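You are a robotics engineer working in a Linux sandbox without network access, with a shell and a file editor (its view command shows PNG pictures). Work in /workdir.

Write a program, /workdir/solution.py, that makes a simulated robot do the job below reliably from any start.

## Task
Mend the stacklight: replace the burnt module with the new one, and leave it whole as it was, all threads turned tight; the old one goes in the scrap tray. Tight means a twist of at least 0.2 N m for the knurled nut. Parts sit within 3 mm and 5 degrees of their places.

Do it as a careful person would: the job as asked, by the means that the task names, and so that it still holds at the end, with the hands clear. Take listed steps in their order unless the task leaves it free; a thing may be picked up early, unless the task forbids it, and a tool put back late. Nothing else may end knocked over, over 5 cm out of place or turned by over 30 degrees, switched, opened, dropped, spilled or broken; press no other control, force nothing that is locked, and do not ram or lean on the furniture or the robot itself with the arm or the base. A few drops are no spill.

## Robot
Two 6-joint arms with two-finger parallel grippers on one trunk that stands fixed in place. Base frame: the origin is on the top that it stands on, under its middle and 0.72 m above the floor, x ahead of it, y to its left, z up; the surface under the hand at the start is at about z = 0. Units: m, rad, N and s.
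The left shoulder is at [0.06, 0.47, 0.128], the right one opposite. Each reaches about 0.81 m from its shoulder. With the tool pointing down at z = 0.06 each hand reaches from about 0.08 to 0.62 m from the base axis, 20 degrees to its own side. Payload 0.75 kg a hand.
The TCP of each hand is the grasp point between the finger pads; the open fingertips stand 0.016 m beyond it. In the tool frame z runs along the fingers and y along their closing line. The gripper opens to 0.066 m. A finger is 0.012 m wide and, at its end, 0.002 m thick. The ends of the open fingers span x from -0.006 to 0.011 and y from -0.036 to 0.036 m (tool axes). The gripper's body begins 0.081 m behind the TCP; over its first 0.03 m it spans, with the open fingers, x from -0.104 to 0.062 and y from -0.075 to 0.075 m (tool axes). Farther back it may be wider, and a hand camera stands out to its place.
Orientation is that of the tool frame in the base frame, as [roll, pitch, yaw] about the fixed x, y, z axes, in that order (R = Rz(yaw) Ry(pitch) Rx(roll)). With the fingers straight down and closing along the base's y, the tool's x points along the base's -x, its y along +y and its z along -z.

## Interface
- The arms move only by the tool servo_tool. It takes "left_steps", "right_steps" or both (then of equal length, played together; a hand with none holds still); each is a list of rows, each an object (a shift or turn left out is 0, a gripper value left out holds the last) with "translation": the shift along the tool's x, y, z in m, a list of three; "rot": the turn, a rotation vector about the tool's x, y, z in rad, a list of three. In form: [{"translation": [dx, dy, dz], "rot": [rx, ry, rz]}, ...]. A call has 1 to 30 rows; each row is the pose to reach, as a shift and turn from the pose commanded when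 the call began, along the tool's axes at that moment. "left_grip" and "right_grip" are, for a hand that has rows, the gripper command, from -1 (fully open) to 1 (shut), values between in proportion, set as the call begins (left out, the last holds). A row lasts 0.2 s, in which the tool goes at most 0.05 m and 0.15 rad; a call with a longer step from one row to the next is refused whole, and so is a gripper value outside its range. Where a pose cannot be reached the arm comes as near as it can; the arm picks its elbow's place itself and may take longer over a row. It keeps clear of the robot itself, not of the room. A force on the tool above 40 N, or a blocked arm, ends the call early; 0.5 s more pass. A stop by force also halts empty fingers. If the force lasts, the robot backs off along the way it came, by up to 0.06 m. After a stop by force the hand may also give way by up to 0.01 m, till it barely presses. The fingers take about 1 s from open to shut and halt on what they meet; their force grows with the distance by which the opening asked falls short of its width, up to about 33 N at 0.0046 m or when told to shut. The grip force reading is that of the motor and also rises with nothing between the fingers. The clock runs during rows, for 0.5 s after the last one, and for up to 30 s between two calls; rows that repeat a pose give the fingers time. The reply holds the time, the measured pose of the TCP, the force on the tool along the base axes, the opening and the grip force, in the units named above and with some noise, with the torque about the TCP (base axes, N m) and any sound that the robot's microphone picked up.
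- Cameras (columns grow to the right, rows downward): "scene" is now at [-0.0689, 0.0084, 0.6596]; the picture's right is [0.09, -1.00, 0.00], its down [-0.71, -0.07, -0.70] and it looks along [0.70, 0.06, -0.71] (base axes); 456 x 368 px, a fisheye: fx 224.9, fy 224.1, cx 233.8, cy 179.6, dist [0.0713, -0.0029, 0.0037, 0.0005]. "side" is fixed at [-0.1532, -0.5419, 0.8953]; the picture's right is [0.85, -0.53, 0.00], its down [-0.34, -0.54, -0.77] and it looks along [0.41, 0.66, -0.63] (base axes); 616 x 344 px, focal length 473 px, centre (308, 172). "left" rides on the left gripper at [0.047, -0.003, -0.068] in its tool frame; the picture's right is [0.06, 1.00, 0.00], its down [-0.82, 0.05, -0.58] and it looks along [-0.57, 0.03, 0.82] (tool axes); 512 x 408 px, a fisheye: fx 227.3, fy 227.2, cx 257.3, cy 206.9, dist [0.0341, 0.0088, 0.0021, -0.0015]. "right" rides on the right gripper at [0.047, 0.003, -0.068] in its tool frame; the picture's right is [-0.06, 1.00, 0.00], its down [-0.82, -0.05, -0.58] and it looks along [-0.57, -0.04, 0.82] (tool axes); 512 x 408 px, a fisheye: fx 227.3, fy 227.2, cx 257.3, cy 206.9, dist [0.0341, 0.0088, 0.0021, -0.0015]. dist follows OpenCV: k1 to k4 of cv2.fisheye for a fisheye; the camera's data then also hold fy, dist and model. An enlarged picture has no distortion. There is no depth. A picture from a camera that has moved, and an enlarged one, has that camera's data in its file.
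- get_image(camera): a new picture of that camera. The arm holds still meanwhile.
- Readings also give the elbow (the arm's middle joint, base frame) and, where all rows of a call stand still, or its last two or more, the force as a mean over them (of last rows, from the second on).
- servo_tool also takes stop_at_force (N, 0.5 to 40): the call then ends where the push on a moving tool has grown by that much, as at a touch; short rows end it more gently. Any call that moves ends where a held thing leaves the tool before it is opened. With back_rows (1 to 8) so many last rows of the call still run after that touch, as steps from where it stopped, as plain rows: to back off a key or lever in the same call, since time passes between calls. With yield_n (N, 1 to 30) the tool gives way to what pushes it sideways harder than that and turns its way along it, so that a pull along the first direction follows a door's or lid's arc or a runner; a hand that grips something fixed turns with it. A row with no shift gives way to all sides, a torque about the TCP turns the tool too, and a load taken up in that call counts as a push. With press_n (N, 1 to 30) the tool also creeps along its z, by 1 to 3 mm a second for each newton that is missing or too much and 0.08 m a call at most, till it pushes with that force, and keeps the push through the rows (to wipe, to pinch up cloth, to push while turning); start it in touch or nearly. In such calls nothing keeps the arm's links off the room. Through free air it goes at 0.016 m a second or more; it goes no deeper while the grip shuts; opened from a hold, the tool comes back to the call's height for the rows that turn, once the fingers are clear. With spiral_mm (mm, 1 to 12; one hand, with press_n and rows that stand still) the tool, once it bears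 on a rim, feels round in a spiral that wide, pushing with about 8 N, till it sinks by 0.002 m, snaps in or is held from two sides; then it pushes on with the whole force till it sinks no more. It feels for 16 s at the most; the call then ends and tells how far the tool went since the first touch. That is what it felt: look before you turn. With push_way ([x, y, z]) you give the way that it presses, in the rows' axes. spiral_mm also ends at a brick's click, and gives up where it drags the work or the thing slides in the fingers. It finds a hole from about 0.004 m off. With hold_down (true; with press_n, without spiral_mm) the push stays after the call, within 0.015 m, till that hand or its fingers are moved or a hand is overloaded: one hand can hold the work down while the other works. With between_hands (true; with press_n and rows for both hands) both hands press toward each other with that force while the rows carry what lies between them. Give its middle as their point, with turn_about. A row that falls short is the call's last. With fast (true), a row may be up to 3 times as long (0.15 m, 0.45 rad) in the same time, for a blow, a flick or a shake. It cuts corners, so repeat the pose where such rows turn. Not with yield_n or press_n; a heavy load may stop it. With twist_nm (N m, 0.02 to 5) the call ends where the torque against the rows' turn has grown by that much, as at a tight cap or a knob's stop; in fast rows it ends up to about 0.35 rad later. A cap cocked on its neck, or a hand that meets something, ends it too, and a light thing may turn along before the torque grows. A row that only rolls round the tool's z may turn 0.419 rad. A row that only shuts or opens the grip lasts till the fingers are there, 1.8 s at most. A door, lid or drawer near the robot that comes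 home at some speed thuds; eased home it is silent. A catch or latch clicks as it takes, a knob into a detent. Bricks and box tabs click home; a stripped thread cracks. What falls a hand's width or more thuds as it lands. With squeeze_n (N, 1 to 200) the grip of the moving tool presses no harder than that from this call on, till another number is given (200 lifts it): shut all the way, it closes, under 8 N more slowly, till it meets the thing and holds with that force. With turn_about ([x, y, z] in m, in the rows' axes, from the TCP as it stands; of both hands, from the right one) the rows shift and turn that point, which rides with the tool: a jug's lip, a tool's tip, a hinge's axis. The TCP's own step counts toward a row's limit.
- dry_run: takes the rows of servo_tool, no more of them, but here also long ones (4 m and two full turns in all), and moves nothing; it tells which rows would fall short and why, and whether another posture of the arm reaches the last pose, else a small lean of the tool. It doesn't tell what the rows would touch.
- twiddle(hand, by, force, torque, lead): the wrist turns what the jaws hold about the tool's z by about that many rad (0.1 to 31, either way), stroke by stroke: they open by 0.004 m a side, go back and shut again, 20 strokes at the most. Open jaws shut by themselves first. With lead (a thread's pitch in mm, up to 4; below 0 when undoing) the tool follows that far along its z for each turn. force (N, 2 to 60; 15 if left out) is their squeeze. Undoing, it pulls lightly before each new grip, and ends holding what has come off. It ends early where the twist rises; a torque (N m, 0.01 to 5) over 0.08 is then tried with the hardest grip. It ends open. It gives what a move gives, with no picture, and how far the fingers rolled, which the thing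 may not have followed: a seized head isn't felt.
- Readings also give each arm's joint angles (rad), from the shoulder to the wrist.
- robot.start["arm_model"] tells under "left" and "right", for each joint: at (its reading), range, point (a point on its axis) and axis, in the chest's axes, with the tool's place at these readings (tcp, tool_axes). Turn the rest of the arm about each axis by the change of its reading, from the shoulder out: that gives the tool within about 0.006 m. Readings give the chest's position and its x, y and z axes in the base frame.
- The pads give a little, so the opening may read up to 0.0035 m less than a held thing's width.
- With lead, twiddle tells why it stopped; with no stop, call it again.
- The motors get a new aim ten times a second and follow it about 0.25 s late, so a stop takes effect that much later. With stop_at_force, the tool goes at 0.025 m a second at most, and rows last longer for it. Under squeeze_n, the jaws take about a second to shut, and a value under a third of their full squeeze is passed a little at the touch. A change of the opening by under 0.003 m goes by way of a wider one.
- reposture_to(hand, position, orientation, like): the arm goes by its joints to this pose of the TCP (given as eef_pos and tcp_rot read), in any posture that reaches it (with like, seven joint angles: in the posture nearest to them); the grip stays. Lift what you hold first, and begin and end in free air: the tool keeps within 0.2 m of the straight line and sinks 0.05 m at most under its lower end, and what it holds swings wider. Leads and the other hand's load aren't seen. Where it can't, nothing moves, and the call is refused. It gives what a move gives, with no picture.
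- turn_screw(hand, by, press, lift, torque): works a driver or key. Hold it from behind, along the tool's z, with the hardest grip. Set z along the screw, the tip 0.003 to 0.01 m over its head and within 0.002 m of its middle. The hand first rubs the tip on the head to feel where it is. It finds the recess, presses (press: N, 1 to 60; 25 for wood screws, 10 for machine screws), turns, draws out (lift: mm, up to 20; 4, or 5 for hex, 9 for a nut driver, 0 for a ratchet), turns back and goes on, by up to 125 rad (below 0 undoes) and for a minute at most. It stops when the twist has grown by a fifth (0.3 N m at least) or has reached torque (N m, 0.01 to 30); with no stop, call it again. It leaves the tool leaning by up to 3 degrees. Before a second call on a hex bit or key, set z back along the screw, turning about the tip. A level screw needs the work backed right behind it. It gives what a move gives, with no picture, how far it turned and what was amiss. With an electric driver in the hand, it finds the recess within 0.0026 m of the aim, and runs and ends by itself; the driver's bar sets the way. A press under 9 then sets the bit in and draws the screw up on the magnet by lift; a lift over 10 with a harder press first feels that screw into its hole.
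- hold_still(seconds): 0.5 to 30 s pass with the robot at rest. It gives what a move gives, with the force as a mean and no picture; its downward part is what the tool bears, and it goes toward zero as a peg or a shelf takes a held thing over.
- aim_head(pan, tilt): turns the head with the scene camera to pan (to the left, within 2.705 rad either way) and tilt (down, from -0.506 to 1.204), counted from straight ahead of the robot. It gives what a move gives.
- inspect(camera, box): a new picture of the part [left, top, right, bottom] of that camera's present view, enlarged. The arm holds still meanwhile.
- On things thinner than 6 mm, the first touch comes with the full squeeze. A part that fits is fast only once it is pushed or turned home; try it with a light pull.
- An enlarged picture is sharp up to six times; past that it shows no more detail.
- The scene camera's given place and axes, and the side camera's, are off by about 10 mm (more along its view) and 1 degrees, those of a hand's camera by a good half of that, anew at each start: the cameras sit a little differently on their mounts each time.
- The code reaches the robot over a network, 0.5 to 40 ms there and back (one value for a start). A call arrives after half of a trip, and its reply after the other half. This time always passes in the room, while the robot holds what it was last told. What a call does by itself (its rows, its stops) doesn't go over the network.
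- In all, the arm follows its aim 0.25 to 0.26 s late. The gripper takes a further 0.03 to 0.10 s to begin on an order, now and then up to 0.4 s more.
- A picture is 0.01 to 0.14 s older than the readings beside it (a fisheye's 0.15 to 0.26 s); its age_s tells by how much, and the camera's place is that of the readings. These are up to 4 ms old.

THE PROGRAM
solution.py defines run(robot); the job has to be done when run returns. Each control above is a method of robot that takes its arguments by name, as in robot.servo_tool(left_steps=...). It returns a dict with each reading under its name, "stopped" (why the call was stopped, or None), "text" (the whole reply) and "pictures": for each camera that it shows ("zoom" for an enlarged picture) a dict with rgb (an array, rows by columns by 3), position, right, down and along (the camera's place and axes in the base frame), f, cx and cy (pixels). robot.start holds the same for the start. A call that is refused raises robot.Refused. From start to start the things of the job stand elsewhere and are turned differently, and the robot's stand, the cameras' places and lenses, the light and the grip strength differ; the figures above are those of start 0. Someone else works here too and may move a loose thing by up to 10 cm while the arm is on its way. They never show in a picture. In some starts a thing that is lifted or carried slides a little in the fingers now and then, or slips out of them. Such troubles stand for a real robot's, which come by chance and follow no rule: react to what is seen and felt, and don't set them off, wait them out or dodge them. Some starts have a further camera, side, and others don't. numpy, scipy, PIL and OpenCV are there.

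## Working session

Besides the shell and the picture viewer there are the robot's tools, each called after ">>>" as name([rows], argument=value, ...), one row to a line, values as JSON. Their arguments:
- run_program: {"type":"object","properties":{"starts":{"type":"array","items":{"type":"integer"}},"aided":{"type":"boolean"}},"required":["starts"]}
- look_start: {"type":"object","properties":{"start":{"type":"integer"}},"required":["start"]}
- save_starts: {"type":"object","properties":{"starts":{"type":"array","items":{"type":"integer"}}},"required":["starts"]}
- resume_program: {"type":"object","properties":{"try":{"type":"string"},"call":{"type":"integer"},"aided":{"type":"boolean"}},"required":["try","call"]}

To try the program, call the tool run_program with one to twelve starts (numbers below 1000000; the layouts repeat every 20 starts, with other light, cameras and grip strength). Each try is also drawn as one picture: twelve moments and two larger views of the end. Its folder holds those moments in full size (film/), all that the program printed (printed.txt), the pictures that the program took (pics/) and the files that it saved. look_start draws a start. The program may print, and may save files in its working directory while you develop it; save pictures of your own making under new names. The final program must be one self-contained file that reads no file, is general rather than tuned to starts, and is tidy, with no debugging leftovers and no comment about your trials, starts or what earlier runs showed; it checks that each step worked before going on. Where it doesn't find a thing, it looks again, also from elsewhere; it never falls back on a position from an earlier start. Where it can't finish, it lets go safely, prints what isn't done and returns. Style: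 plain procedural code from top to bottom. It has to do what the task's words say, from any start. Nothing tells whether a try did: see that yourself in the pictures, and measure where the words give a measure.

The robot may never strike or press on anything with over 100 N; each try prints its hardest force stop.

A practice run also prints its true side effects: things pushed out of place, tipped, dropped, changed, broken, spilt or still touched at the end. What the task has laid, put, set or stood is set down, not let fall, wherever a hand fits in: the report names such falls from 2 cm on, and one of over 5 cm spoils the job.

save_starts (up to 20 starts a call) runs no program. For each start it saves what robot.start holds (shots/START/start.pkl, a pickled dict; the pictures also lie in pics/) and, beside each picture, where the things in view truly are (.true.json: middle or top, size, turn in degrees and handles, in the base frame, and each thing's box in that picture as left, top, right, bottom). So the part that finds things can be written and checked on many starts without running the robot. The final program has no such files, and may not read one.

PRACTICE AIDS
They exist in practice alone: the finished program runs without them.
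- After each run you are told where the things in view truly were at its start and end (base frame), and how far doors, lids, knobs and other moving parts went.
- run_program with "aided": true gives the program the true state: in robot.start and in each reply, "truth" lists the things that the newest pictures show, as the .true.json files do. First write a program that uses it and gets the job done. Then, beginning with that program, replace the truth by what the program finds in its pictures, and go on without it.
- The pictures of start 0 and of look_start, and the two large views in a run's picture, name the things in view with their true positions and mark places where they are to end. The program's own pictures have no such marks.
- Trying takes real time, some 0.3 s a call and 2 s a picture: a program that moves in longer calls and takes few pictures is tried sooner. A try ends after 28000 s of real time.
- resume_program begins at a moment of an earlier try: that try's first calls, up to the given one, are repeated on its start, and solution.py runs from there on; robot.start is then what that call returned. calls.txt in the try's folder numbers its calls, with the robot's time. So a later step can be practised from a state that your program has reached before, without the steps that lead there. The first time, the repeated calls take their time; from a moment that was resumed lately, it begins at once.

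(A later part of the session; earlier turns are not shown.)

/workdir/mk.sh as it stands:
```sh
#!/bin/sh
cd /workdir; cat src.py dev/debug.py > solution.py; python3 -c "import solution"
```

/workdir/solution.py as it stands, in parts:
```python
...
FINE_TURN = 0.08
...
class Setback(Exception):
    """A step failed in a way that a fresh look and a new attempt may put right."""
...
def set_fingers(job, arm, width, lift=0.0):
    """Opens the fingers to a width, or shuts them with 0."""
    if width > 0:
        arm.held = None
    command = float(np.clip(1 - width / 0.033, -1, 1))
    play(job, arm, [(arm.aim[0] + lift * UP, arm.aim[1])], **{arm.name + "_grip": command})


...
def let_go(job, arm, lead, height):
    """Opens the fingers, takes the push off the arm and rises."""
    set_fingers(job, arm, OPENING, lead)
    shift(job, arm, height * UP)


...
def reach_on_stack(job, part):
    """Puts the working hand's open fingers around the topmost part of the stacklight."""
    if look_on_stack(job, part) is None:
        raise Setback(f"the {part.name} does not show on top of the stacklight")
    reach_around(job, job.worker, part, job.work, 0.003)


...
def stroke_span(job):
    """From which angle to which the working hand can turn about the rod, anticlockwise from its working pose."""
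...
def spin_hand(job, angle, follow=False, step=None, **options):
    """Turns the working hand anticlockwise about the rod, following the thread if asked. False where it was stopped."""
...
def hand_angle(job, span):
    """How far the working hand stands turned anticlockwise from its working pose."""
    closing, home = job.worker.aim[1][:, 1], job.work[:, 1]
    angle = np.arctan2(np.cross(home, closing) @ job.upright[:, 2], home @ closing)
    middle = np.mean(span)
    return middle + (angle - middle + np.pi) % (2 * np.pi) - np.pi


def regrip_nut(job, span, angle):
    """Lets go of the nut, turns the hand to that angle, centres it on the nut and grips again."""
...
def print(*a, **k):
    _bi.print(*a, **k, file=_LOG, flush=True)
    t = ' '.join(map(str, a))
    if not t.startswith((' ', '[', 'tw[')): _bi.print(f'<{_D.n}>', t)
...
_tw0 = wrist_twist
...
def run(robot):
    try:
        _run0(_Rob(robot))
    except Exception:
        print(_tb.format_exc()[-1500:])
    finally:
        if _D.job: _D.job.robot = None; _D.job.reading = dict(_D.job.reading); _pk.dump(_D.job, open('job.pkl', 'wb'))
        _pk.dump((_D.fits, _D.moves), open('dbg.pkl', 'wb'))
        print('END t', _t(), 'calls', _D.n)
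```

>>> run_program(starts=[49,42,45,48,53,55,59,61], aided=true)

```text
start 49: the program ran to its end; ended at 946 s after 711 calls; force stops 0; side effects: none; picture: runs/042_start49/film.png
truly, at the start (base frame, m): green module middle [0.316, -0.01, 0.086], turned -90.0 degrees; new module middle [0.394, 0.034, 0.016], turned 146.0 degrees; red module middle [0.316, -0.01, 0.15], turned -90.0 degrees; buzzer module middle [0.316, -0.01, 0.177], turned -90.0 degrees; stacklight cover middle [0.316, -0.01, 0.193], turned -90.0 degrees; knurled nut middle [0.316, -0.01, 0.21], turned -90.0 degrees; burnt module middle [0.316, -0.01, 0.118], turned -90.0 degrees; scrap tray top [0.258, -0.129, 0.004], turned 88.0 degrees; scrap tray middle [0.258, -0.129, 0.018], turned 88.0 degrees; flanged bush middle [0.291, -0.33, 0.018], turned -90.0 degrees; socket middle [0.066, -0.07, 0.014], turned -96.0 degrees; flanged bush middle [0.291, -0.386, 0.018], turned -90.0 degrees
truly, at the end (base frame, m): green module middle [0.317, -0.01, 0.086], turned -93.0 degrees; new module middle [0.317, -0.01, 0.118], turned -46.0 degrees; red module middle [0.317, -0.01, 0.15], turned -67.0 degrees; buzzer module middle [0.317, -0.01, 0.177], turned -103.0 degrees; stacklight cover middle [0.317, -0.01, 0.193], turned 154.0 degrees; knurled nut middle [0.316, -0.01, 0.21], turned -133.0 degrees; burnt module middle [0.261, -0.13, 0.02], turned -94.0 degrees; scrap tray top [0.258, -0.129, 0.004], turned 88.0 degrees; flanged bush middle [0.291, -0.498, 0.018], turned -90.0 degrees; flanged bush middle [0.291, -0.442, 0.018], turned -90.0 degrees; flanged bush middle [0.291, -0.386, 0.018], turned -90.0 degrees; thumb nut middle [0.266, -0.58, 0.011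], turned -90.0 degrees; ring gear middle [0.436, -0.42, 0.012], turned -90.0 degrees; flanged bush middle [0.291, -0.33, 0.018], turned -90.0 degrees
<709> The stacklight is mended.
<711> END t 945.9 calls 711

start 42: the program ran to its end; ended at 724 s after 593 calls; force stops 0; side effects: none; picture: runs/042_start42/film.png
truly, at the start (base frame, m): green module middle [0.266, 0.14, 0.086], turned -90.0 degrees; new module middle [0.322, 0.098, 0.016], turned 20.0 degrees; red module middle [0.266, 0.14, 0.15], turned -90.0 degrees; buzzer module middle [0.266, 0.14, 0.177], turned -90.0 degrees; stacklight cover middle [0.266, 0.14, 0.193], turned -90.0 degrees; knurled nut middle [0.266, 0.14, 0.21], turned -90.0 degrees; burnt module middle [0.266, 0.14, 0.118], turned -90.0 degrees; scrap tray top [0.192, -0.009, 0.004], turned 148.0 degrees; thumb nut middle [0.216, -0.43, 0.011], turned -90.0 degrees; flanged bush middle [0.241, -0.348, 0.018], turned -90.0 degrees; flanged bush middle [0.241, -0.292, 0.018], turned -90.0 degrees; ring gear middle [0.386, -0.27, 0.012], turned -90.0 degrees; gear set leaflet middle [0.615, -0.49, 0.133], turned -90.0 degrees; flanged bush middle [0.241, -0.236, 0.018], turned -90.0 degrees; stacklight leaflet middle [0.568, 0.115, 0.133], turned -77.0 degrees; flanged bush middle [0.241, -0.18, 0.018], turned -90.0 degrees
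truly, at the end (base frame, m): green module middle [0.265, 0.14, 0.086], turned -90.0 degrees; new module middle [0.266, 0.14, 0.118], turned -15.0 degrees; red module middle [0.266, 0.141, 0.15], turned -90.0 degrees; buzzer module middle [0.266, 0.141, 0.177], turned -97.0 degrees; stacklight cover middle [0.266, 0.141, 0.193], turned -91.0 degrees; knurled nut middle [0.266, 0.14, 0.21], turned 108.0 degrees; burnt module middle [0.195, -0.006, 0.02], turned -104.0 degrees; scrap tray top [0.192, -0.009, 0.004], turned 148.0 degrees; thumb nut middle [0.216, -0.43, 0.011], turned -90.0 degrees; flanged bush middle [0.241, -0.348, 0.018], turned -90.0 degrees; flanged bush middle [0.241, -0.292, 0.018], turned -90.0 degrees; ring gear middle [0.386, -0.27, 0.012], turned -90.0 degrees; gear set leaflet middle [0.615, -0.49, 0.133], turned -90.0 degrees; flanged bush middle [0.241, -0.236, 0.018], turned -90.0 degrees; flanged bush middle [0.241, -0.18, 0.018], turned -90.0 degrees
<591> The stacklight is mended.
<593> END t 723.6 calls 593

start 45: the program ran to its end; ended at 661 s after 547 calls; force stops 0; side effects: none; picture: runs/042_start45/film.png
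truly, at the start (base frame, m): green module middle [0.266, 0.24, 0.086], turned -90.0 degrees; new module middle [0.17, 0.055, 0.016], turned 20.0 degrees; red module middle [0.266, 0.24, 0.15], turned -90.0 degrees; buzzer module middle [0.266, 0.24, 0.177], turned -90.0 degrees; stacklight cover middle [0.266, 0.24, 0.193], turned -90.0 degrees; knurled nut middle [0.266, 0.24, 0.21], turned -90.0 degrees; burnt module middle [0.266, 0.24, 0.118], turned -90.0 degrees; scrap tray top [0.317, 0.122, 0.004], turned 180.0 degrees; thumb nut middle [0.216, -0.33, 0.011], turned -90.0 degrees; flanged bush middle [0.241, -0.248, 0.018], turned -90.0 degrees; stacklight leaflet middle [0.546, 0.359, 0.133], turned -96.0 degrees; gear set leaflet middle [0.615, -0.39, 0.133], turned -90.0 degrees; scrap tray middle [0.317, 0.122, 0.018], turned 180.0 degrees; flanged bush middle [0.241, -0.192, 0.018], turned -90.0 degrees; ring gear middle [0.386, -0.17, 0.012], turned -90.0 degrees
truly, at the end (base frame, m): green module middle [0.266, 0.24, 0.086], turned -90.0 degrees; new module middle [0.266, 0.239, 0.118], turned 37.0 degrees; red module middle [0.265, 0.239, 0.15], turned -91.0 degrees; buzzer module middle [0.265, 0.24, 0.177], turned -88.0 degrees; stacklight cover middle [0.265, 0.239, 0.193], turned -89.0 degrees; knurled nut middle [0.266, 0.24, 0.21], turned 125.0 degrees; burnt module middle [0.318, 0.12, 0.02], turned -83.0 degrees; scrap tray top [0.317, 0.122, 0.004], turned 180.0 degrees; thumb nut middle [0.216, -0.33, 0.011], turned -90.0 degrees; stacklight leaflet middle [0.546, 0.359, 0.133], turned -96.0 degrees; flanged bush middle [0.241, -0.248, 0.018], turned -90.0 degrees; gear set leaflet middle [0.615, -0.39, 0.133], turned -90.0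 degrees; flanged bush middle [0.241, -0.192, 0.018], turned -90.0 degrees; ring gear middle [0.386, -0.17, 0.012], turned -90.0 degrees
<546> The stacklight is mended.
<547> END t 661.4 calls 547

start 48: the program ran to its end; ended at 643 s after 554 calls; force stops 0; side effects: none; picture: runs/042_start48/film.png
truly, at the start (base frame, m): green module middle [0.316, 0.24, 0.086], turned -90.0 degrees; new module middle [0.184, 0.086, 0.016], turned -101.0 degrees; red module middle [0.316, 0.24, 0.15], turned -90.0 degrees; buzzer module middle [0.316, 0.24, 0.177], turned -90.0 degrees; stacklight cover middle [0.316, 0.24, 0.193], turned -90.0 degrees; knurled nut middle [0.316, 0.24, 0.21], turned -90.0 degrees; burnt module middle [0.316, 0.24, 0.118], turned -90.0 degrees; scrap tray top [0.391, 0.085, 0.004], turned -90.0 degrees; thumb nut middle [0.266, -0.33, 0.011], turned -90.0 degrees; flanged bush middle [0.291, -0.248, 0.018], turned -90.0 degrees; flanged bush middle [0.291, -0.192, 0.018], turned -90.0 degrees; gear set leaflet middle [0.665, -0.39, 0.133], turned -90.0 degrees
truly, at the end (base frame, m): green module middle [0.316, 0.24, 0.086], turned -90.0 degrees; new module middle [0.316, 0.24, 0.118], turned -58.0 degrees; red module middle [0.315, 0.24, 0.15], turned -89.0 degrees; buzzer module middle [0.315, 0.24, 0.177], turned -91.0 degrees; stacklight cover middle [0.315, 0.24, 0.193], turned -90.0 degrees; knurled nut middle [0.316, 0.24, 0.21], turned 152.0 degrees; burnt module middle [0.4, 0.081, 0.02], turned -109.0 degrees; scrap tray top [0.391, 0.085, 0.004], turned -90.0 degrees; thumb nut middle [0.266, -0.33, 0.011], turned -90.0 degrees; flanged bush middle [0.291, -0.248, 0.018], turned -90.0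 degrees; flanged bush middle [0.291, -0.192, 0.018], turned -90.0 degrees; gear set leaflet middle [0.665, -0.39, 0.133], turned -90.0 degrees
<553> The stacklight is mended.
<554> END t 642.8 calls 554

start 53: the program ran to its end; ended at 774 s after 624 calls; force stops 0; side effects: none; picture: runs/042_start53/film.png
truly, at the start (base frame, m): green module middle [0.316, 0.14, 0.086], turned -90.0 degrees; new module middle [0.265, 0.065, 0.016], turned -127.0 degrees; red module middle [0.316, 0.14, 0.15], turned -90.0 degrees; buzzer module middle [0.316, 0.14, 0.177], turned -90.0 degrees; stacklight cover middle [0.316, 0.14, 0.193], turned -90.0 degrees; knurled nut middle [0.316, 0.14, 0.21], turned -90.0 degrees; burnt module middle [0.316, 0.14, 0.118], turned -90.0 degrees; scrap tray top [0.391, -0.015, 0.004], turned -90.0 degrees; thumb nut middle [0.266, -0.43, 0.011], turned -90.0 degrees; flanged bush middle [0.291, -0.348, 0.018], turned -90.0 degrees; flanged bush middle [0.291, -0.292, 0.018], turned -90.0 degrees; flanged bush middle [0.291, -0.236, 0.018], turned -90.0 degrees; ring gear middle [0.436, -0.27, 0.012], turned -90.0 degrees; flanged bush middle [0.291, -0.18, 0.018], turned -90.0 degrees; gear set leaflet middle [0.665, -0.49, 0.133], turned -90.0 degrees; stacklight leaflet middle [0.578, 0.109, 0.133], turned -87.0 degrees
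truly, at the end (base frame, m): green module middle [0.316, 0.14, 0.086], turned -90.0 degrees; new module middle [0.315, 0.14, 0.118], turned -73.0 degrees; red module middle [0.315, 0.14, 0.15], turned -92.0 degrees; buzzer module middle [0.315, 0.14, 0.177], turned -89.0 degrees; stacklight cover middle [0.316, 0.14, 0.193], turned -49.0 degrees; knurled nut middle [0.316, 0.14, 0.21], turned 110.0 degrees; burnt module middle [0.389, -0.019, 0.02], turned -13.0 degrees; scrap tray top [0.391, -0.015, 0.004], turned -90.0 degrees; thumb nut middle [0.266, -0.43, 0.011], turned -90.0 degrees; flanged bush middle [0.291, -0.348, 0.018], turned -90.0 degrees; flanged bush middle [0.291, -0.292, 0.018], turned -90.0 degrees; flanged bush middle [0.291, -0.236, 0.018], turned -90.0 degrees; ring gear middle [0.436, -0.27, 0.012], turned -90.0 degrees; flanged bush middle [0.291, -0.18, 0.018], turned -90.0 degrees; gear set leaflet middle [0.665, -0.49, 0.133], turned -90.0 degrees
<622> The stacklight is mended.
<624> END t 774.2 calls 624

start 55: the program ran to its end; ended at 705 s after 594 calls; force stops 0; side effects: none; picture: runs/042_start55/film.png
truly, at the start (base frame, m): green module middle [0.266, 0.19, 0.086], turned -90.0 degrees; new module middle [0.198, 0.198, 0.016], turned -143.0 degrees; red module middle [0.266, 0.19, 0.15], turned -90.0 degrees; buzzer module middle [0.266, 0.19, 0.177], turned -90.0 degrees; stacklight cover middle [0.266, 0.19, 0.193], turned -90.0 degrees; knurled nut middle [0.266, 0.19, 0.21], turned -90.0 degrees; burnt module middle [0.266, 0.19, 0.118], turned -90.0 degrees; scrap tray top [0.325, 0.077, 0.004], turned 4.0 degrees; thumb nut middle [0.216, -0.38, 0.011], turned -90.0 degrees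; flanged bush middle [0.241, -0.298, 0.018], turned -90.0 degrees; flanged bush middle [0.241, -0.242, 0.018], turned -90.0 degrees; gear set leaflet middle [0.615, -0.44, 0.133], turned -90.0 degrees; ring gear middle [0.386, -0.22, 0.012], turned -90.0 degrees; flanged bush middle [0.241, -0.186, 0.018], turned -90.0 degrees
truly, at the end (base frame, m): green module middle [0.266, 0.19, 0.086], turned -90.0 degrees; new module middle [0.265, 0.19, 0.118], turned -19.0 degrees; red module middle [0.265, 0.19, 0.15], turned -106.0 degrees; buzzer module middle [0.265, 0.19, 0.177], turned -89.0 degrees; stacklight cover middle [0.265, 0.191, 0.193], turned -89.0 degrees; knurled nut middle [0.266, 0.19, 0.21], turned 57.0 degrees; burnt module middle [0.326, 0.083, 0.02], turned -85.0 degrees; scrap tray top [0.325, 0.077, 0.004], turned 4.0 degrees; thumb nut middle [0.216, -0.38, 0.011], turned -90.0 degrees; flanged bush middle [0.241, -0.298, 0.018], turned -90.0 degrees; flanged bush middle [0.241, -0.242, 0.018], turned -90.0 degrees; gear set leaflet middle [0.615, -0.44, 0.133], turned -90.0 degrees; ring gear middle [0.386, -0.22, 0.012], turned -90.0 degrees; flanged bush middle [0.241, -0.186, 0.018], turned -90.0 degrees
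<593> The stacklight is mended.
<594> END t 704.7 calls 594

start 59: the program ran to its end; ended at 692 s after 560 calls; force stops 0; side effects: none; picture: runs/042_start59/film.png
truly, at the start (base frame, m): green module middle [0.266, 0.19, 0.086], turned -90.0 degrees; new module middle [0.181, -0.028, 0.016], turned -177.0 degrees; red module middle [0.266, 0.19, 0.15], turned -90.0 degrees; buzzer module middle [0.266, 0.19, 0.177], turned -90.0 degrees; stacklight cover middle [0.266, 0.19, 0.193], turned -90.0 degrees; knurled nut middle [0.266, 0.19, 0.21], turned -90.0 degrees; burnt module middle [0.266, 0.19, 0.118], turned -90.0 degrees; scrap tray top [0.341, 0.035, 0.004], turned -90.0 degrees; thumb nut middle [0.216, -0.38, 0.011], turned -90.0 degrees; flanged bush middle [0.241, -0.298, 0.018], turned -90.0 degrees; flanged bush middle [0.241, -0.242, 0.018], turned -90.0 degrees; gear set leaflet middle [0.615, -0.44, 0.133], turned -90.0 degrees; ring gear middle [0.386, -0.22, 0.012], turned -90.0 degrees; stacklight leaflet middle [0.558, 0.304, 0.133], turned -78.0 degrees; flanged bush middle [0.241, -0.186, 0.018], turned -90.0 degrees
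truly, at the end (base frame, m): green module middle [0.265, 0.19, 0.086], turned -90.0 degrees; new module middle [0.265, 0.189, 0.118], turned -160.0 degrees; red module middle [0.265, 0.19, 0.15], turned -106.0 degrees; buzzer module middle [0.265, 0.19, 0.177], turned -87.0 degrees; stacklight cover middle [0.265, 0.19, 0.193], turned -91.0 degrees; knurled nut middle [0.266, 0.19, 0.21], turned 64.0 degrees; burnt module middle [0.346, 0.032, 0.02], turned -87.0 degrees; scrap tray top [0.341, 0.035, 0.004], turned -90.0 degrees; thumb nut middle [0.216, -0.38, 0.011], turned -90.0 degrees; flanged bush middle [0.241, -0.298, 0.018], turned -90.0 degrees; stacklight leaflet middle [0.558, 0.304, 0.133], turned -78.0 degrees; flanged bush middle [0.241, -0.242, 0.018], turned -90.0 degrees; gear set leaflet middle [0.615, -0.44, 0.133], turned -90.0 degrees; ring gear middle [0.386, -0.22, 0.012], turned -90.0 degrees; flanged bush middle [0.241, -0.186, 0.018], turned -90.0 degrees
<559> The stacklight is mended.
<560> END t 691.8 calls 560

start 61: the program ran to its end; ended at 775 s after 623 calls; force stops 0; side effects: none; picture: runs/042_start61/film.png
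truly, at the start (base frame, m): green module middle [0.266, 0.24, 0.086], turned -90.0 degrees; new module middle [0.301, 0.299, 0.016], turned -46.0 degrees; red module middle [0.266, 0.24, 0.15], turned -90.0 degrees; buzzer module middle [0.266, 0.24, 0.177], turned -90.0 degrees; stacklight cover middle [0.266, 0.24, 0.193], turned -90.0 degrees; knurled nut middle [0.266, 0.24, 0.21], turned -90.0 degrees; burnt module middle [0.266, 0.24, 0.118], turned -90.0 degrees; scrap tray top [0.341, 0.085, 0.004], turned -90.0 degrees; thumb nut middle [0.216, -0.33, 0.011], turned -90.0 degrees; flanged bush middle [0.241, -0.248, 0.018], turned -90.0 degrees; gear set leaflet middle [0.615, -0.39, 0.133], turned -90.0 degrees; stacklight leaflet middle [0.58, 0.278, 0.133], turned -88.0 degrees; flanged bush middle [0.241, -0.192, 0.018], turned -90.0 degrees; scrap tray middle [0.341, 0.085, 0.018], turned -90.0 degrees; ring gear middle [0.386, -0.17, 0.012], turned -90.0 degrees
truly, at the end (base frame, m): green module middle [0.266, 0.24, 0.086], turned -90.0 degrees; new module middle [0.266, 0.239, 0.118], turned 118.0 degrees; red module middle [0.266, 0.239, 0.15], turned -33.0 degrees; buzzer module middle [0.266, 0.239, 0.177], turned -91.0 degrees; stacklight cover middle [0.266, 0.239, 0.193], turned -87.0 degrees; knurled nut middle [0.266, 0.24, 0.21], turned 48.0 degrees; burnt module middle [0.343, 0.09, 0.02], turned -85.0 degrees; scrap tray top [0.341, 0.085, 0.004], turned -90.0 degrees; thumb nut middle [0.216, -0.33, 0.011], turned -90.0 degrees; flanged bush middle [0.241, -0.248, 0.018], turned -90.0 degrees; gear set leaflet middle [0.615, -0.39, 0.133], turned -90.0 degrees; stacklight leaflet middle [0.58, 0.278, 0.133], turned -88.0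 degrees; flanged bush middle [0.241, -0.192, 0.018], turned -90.0 degrees; ring gear middle [0.386, -0.17, 0.012], turned -90.0 degrees
<622> The stacklight is mended.
<623> END t 775.2 calls 623
```

```bash
cd /workdir && cat > dev/near.sh <<'E'
#!/bin/sh
for r in runs/$1*; do echo "== $r"; grep -h "REJECT\|q=0\.[67]\|feel_down\|STOP" $r/log.txt | grep -v "torque grew" | sed 's/tw\[[^]]*\] *//g; s/tilt=\[[^]]*\] hand=\[[^]]*\]//' | cut -c1-150 | head -8; grep "tw\[" $r/log.txt | tail -1 | grep -o "tw\[[^]]*\]" | sed 's/.*://; s/\]//' | tail -9 | tr '\n' ' '; echo; done
E
chmod +x dev/near.sh; dev/near.sh 042
```

```text
== runs/042_start42
[479] t=555.5 feel_down
   [480] t=559.2 STOP stopped in row 3 (left hand): it sank and bears again, or is held from two sides; the commanded pose is now the measured one ['t
0.30 0.38 
== runs/042_start45
-0.21 0.27 0.29 0.33 0.39 
== runs/042_start48
-0.27 0.32 0.39 
== runs/042_start49
   [145] t=247.2 STOP None ['right hand out of reach, approached as far as the arm can: row 3 (row 3: the arm is stretched; short by 0.005 m and 0.0 r
   [169] look cover q=0.77 d=[1.9 0.3 0. ]  true [0.316, -0.009, 0.194] yaw 110.0 tilt 0 err [ 0.1 -0.3  1.8]
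-0.23 0.22 0.31 0.39 
== runs/042_start53
   [115] look cover q=0.79 d=[0.4 0.2 0.5]  true [0.315, 0.14, 0.194] yaw -90.0 tilt 0 err [-4.2 -3.2 -0.2]
   [445] look cover q=0.13 REJECT d=[-23.  -15.6  12. ]  true [0.172, 0.111, 0.006] yaw -140.0 tilt 0 err [-40.2  47.2  11.5]
0.18 0.23 0.37 0.43 
== runs/042_start55
[480] t=536.2 feel_down
   [481] t=540.1 STOP stopped in row 3 (left hand): it sank and bears again, or is held from two sides; the commanded pose is now the measured one ['t
0.12 0.14 0.17 0.17 0.19 0.27 0.29 0.31 0.36 
== runs/042_start59
0.20 0.18 0.21 0.25 0.31 0.25 0.18 0.22 0.35 
== runs/042_start61
   [245] look new module q=0.73 d=[-0.9  1.9 -0.9]  true [0.301, 0.299, 0.016] yaw -46.0 tilt 0 err [4.7 1.6 0.5]
   [316] look red module q=0.20 REJECT d=[31.5 -0.9  4.9]  true [0.214, 0.134, 0.016] yaw -99.0 tilt 0 err [ 40.7 -61.    5. ]
[511] t=609.5 feel_down
   [512] t=611.9 STOP stopped in row 3 (left hand): it sank and bears again, or is held from two sides; the commanded pose is now the measured one ['t
0.13 0.21 0.17 0.27 0.18 0.20 0.27 0.37 0.42 
```

```bash
cd /workdir && cat > dev/torq.py <<'E'

def breakaway(job, tag):
    arm, nut, span = job.worker, job.parts['nut'], stroke_span(job)
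    reach_on_stack(job, nut); set_fingers(job, arm, 0.046); spin_hand(job, span[0] - hand_angle(job, span)); idle = []
    for _ in range(4): spin_hand(job, FINE_TURN); idle.append(-_tw0(job))
    regrip_nut(job, span, span[0] + 4 * FINE_TURN); out = []
    for _ in range(14): spin_hand(job, 0.06, follow=True); out.append(-_tw0(job) - np.median(idle))
    spin_hand(job, span[1] - hand_angle(job, span), follow=True)
    print(); print(tag, 'undoing twist', ' '.join('%.2f' % t for t in out))
    set_fingers(job, arm, 0.046); spin_hand(job, -hand_angle(job, span)); let_go(job, arm, 0, 0.04); nut.place = 'stack'
_bring0 = bring
def bring(job, part, goal):
    breakaway(job, 'as found')
    for _ in range(2):
        _bring0(job, part, 'tight'); breakaway(job, 'retightened')
    return_ = _bring0(job, part, 'tight')
    raise Setback('over')
E
./mk.sh; cat dev/torq.py >> solution.py; python3 - <<'E'
s=open('/workdir/solution.py').read()
s=s.replace("raise Setback('over')","raise SystemError").replace("print(_tb.format_exc()[-1500:])","print(_tb.format_exc()[-60:])")
open('/workdir/solution.py','w').write(s)
E
python3 -c "import solution"
```

```text
(no output)
```

>>> run_program(starts=[59,49], aided=true)

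```text
start 59: the program ran to its end; ended at 278 s after 277 calls; force stops 0; side effects: none; picture: runs/043_start59/film.png
truly, at the start (base frame, m): green module middle [0.266, 0.19, 0.086], turned -90.0 degrees; new module middle [0.181, -0.028, 0.016], turned -177.0 degrees; red module middle [0.266, 0.19, 0.15], turned -90.0 degrees; buzzer module middle [0.266, 0.19, 0.177], turned -90.0 degrees; stacklight cover middle [0.266, 0.19, 0.193], turned -90.0 degrees; knurled nut middle [0.266, 0.19, 0.21], turned -90.0 degrees; burnt module middle [0.266, 0.19, 0.118], turned -90.0 degrees; scrap tray top [0.341, 0.035, 0.004], turned -90.0 degrees; thumb nut middle [0.216, -0.38, 0.011], turned -90.0 degrees; flanged bush middle [0.241, -0.298, 0.018], turned -90.0 degrees; flanged bush middle [0.241, -0.242, 0.018], turned -90.0 degrees; gear set leaflet middle [0.615, -0.44, 0.133], turned -90.0 degrees; ring gear middle [0.386, -0.22, 0.012], turned -90.0 degrees; stacklight leaflet middle [0.558, 0.304, 0.133], turned -78.0 degrees; flanged bush middle [0.241, -0.186, 0.018], turned -90.0 degrees
truly, at the end (base frame, m): green module middle [0.266, 0.19, 0.086], turned -90.0 degrees; new module middle [0.181, -0.028, 0.016], turned -177.0 degrees; red module middle [0.266, 0.19, 0.15], turned -90.0 degrees; buzzer module middle [0.266, 0.19, 0.177], turned -90.0 degrees; stacklight cover middle [0.266, 0.19, 0.193], turned -90.0 degrees; knurled nut middle [0.266, 0.19, 0.21], turned -105.0 degrees; burnt module middle [0.266, 0.19, 0.118], turned -90.0 degrees; scrap tray top [0.341, 0.035, 0.004], turned -90.0 degrees; scrap tray middle [0.341, 0.035, 0.018], turned -90.0 degrees; thumb nut middle [0.216, -0.38, 0.011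], turned -90.0 degrees; stacklight leaflet middle [0.558, 0.304, 0.133], turned -78.0 degrees; socket middle [0.016, 0.13, 0.014], turned -96.0 degrees; flanged bush middle [0.241, -0.298, 0.018], turned -90.0 degrees; flanged bush middle [0.241, -0.242, 0.018], turned -90.0 degrees; gear set leaflet middle [0.615, -0.44, 0.133], turned -90.0 degrees; flanged bush middle [0.241, -0.13, 0.018], turned -90.0 degrees
<62> 
<62> as found undoing twist 0.18 0.14 0.13 0.12 0.10 0.10 0.10 0.08 0.06 0.08 0.10 0.09 0.09 0.07
<150> 
<150> retightened undoing twist 0.25 0.19 0.16 0.23 0.32 0.27 0.20 0.16 0.17 0.17 0.14 0.12 0.09 0.11
<237> 
<237> retightened undoing twist 0.17 0.17 0.29 0.33 0.26 0.24 0.18 0.16 0.15 0.11 0.08 0.10 0.08 0.07
<277> .py", line 1777, in bring
    raise SystemError
SystemError

<277> END t 278.2 calls 277

start 49: the program ran to its end; ended at 244 s after 238 calls; force stops 0; side effects: none; picture: runs/043_start49/film.png
truly, at the start (base frame, m): green module middle [0.316, -0.01, 0.086], turned -90.0 degrees; new module middle [0.394, 0.034, 0.016], turned 146.0 degrees; red module middle [0.316, -0.01, 0.15], turned -90.0 degrees; buzzer module middle [0.316, -0.01, 0.177], turned -90.0 degrees; stacklight cover middle [0.316, -0.01, 0.193], turned -90.0 degrees; knurled nut middle [0.316, -0.01, 0.21], turned -90.0 degrees; burnt module middle [0.316, -0.01, 0.118], turned -90.0 degrees; scrap tray top [0.258, -0.129, 0.004], turned 88.0 degrees; scrap tray middle [0.258, -0.129, 0.018], turned 88.0 degrees; flanged bush middle [0.291, -0.33, 0.018], turned -90.0 degrees; socket middle [0.066, -0.07, 0.014], turned -96.0 degrees; flanged bush middle [0.291, -0.386, 0.018], turned -90.0 degrees
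truly, at the end (base frame, m): green module middle [0.316, -0.01, 0.086], turned -90.0 degrees; new module middle [0.394, 0.034, 0.016], turned 146.0 degrees; red module middle [0.316, -0.01, 0.15], turned -90.0 degrees; buzzer module middle [0.316, -0.01, 0.177], turned -89.0 degrees; stacklight cover middle [0.316, -0.01, 0.193], turned -89.0 degrees; knurled nut middle [0.316, -0.01, 0.21], turned -101.0 degrees; burnt module middle [0.316, -0.01, 0.118], turned -90.0 degrees; scrap tray top [0.258, -0.129, 0.004], turned 88.0 degrees; scrap tray middle [0.258, -0.129, 0.018], turned 88.0 degrees; stacklight leaflet middle [0.593, -0.034, 0.133], turned -77.0 degrees; socket middle [0.066, -0.07, 0.014], turned -96.0 degrees; flanged bush middle [0.291, -0.33, 0.018], turned -90.0 degrees; flanged bush middle [0.291, -0.386, 0.018], turned -90.0 degrees
<59> 
<59> as found undoing twist 0.22 0.14 0.10 0.08 0.08 0.08 0.04 0.06 -0.01 0.04 0.01 -0.01 0.01 -0.01
<131> 
<131> retightened undoing twist 0.26 0.23 0.24 0.21 0.21 0.16 0.14 0.09 0.01 0.03 0.04 0.00 -0.02 -0.05
<205> 
<205> retightened undoing twist 0.35 0.31 0.20 0.17 0.09 0.23 0.32 0.27 0.21 0.17 0.27 0.15 0.09 0.05
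<238> .py", line 1777, in bring
    raise SystemError
SystemError

<238> END t 244.3 calls 238
```

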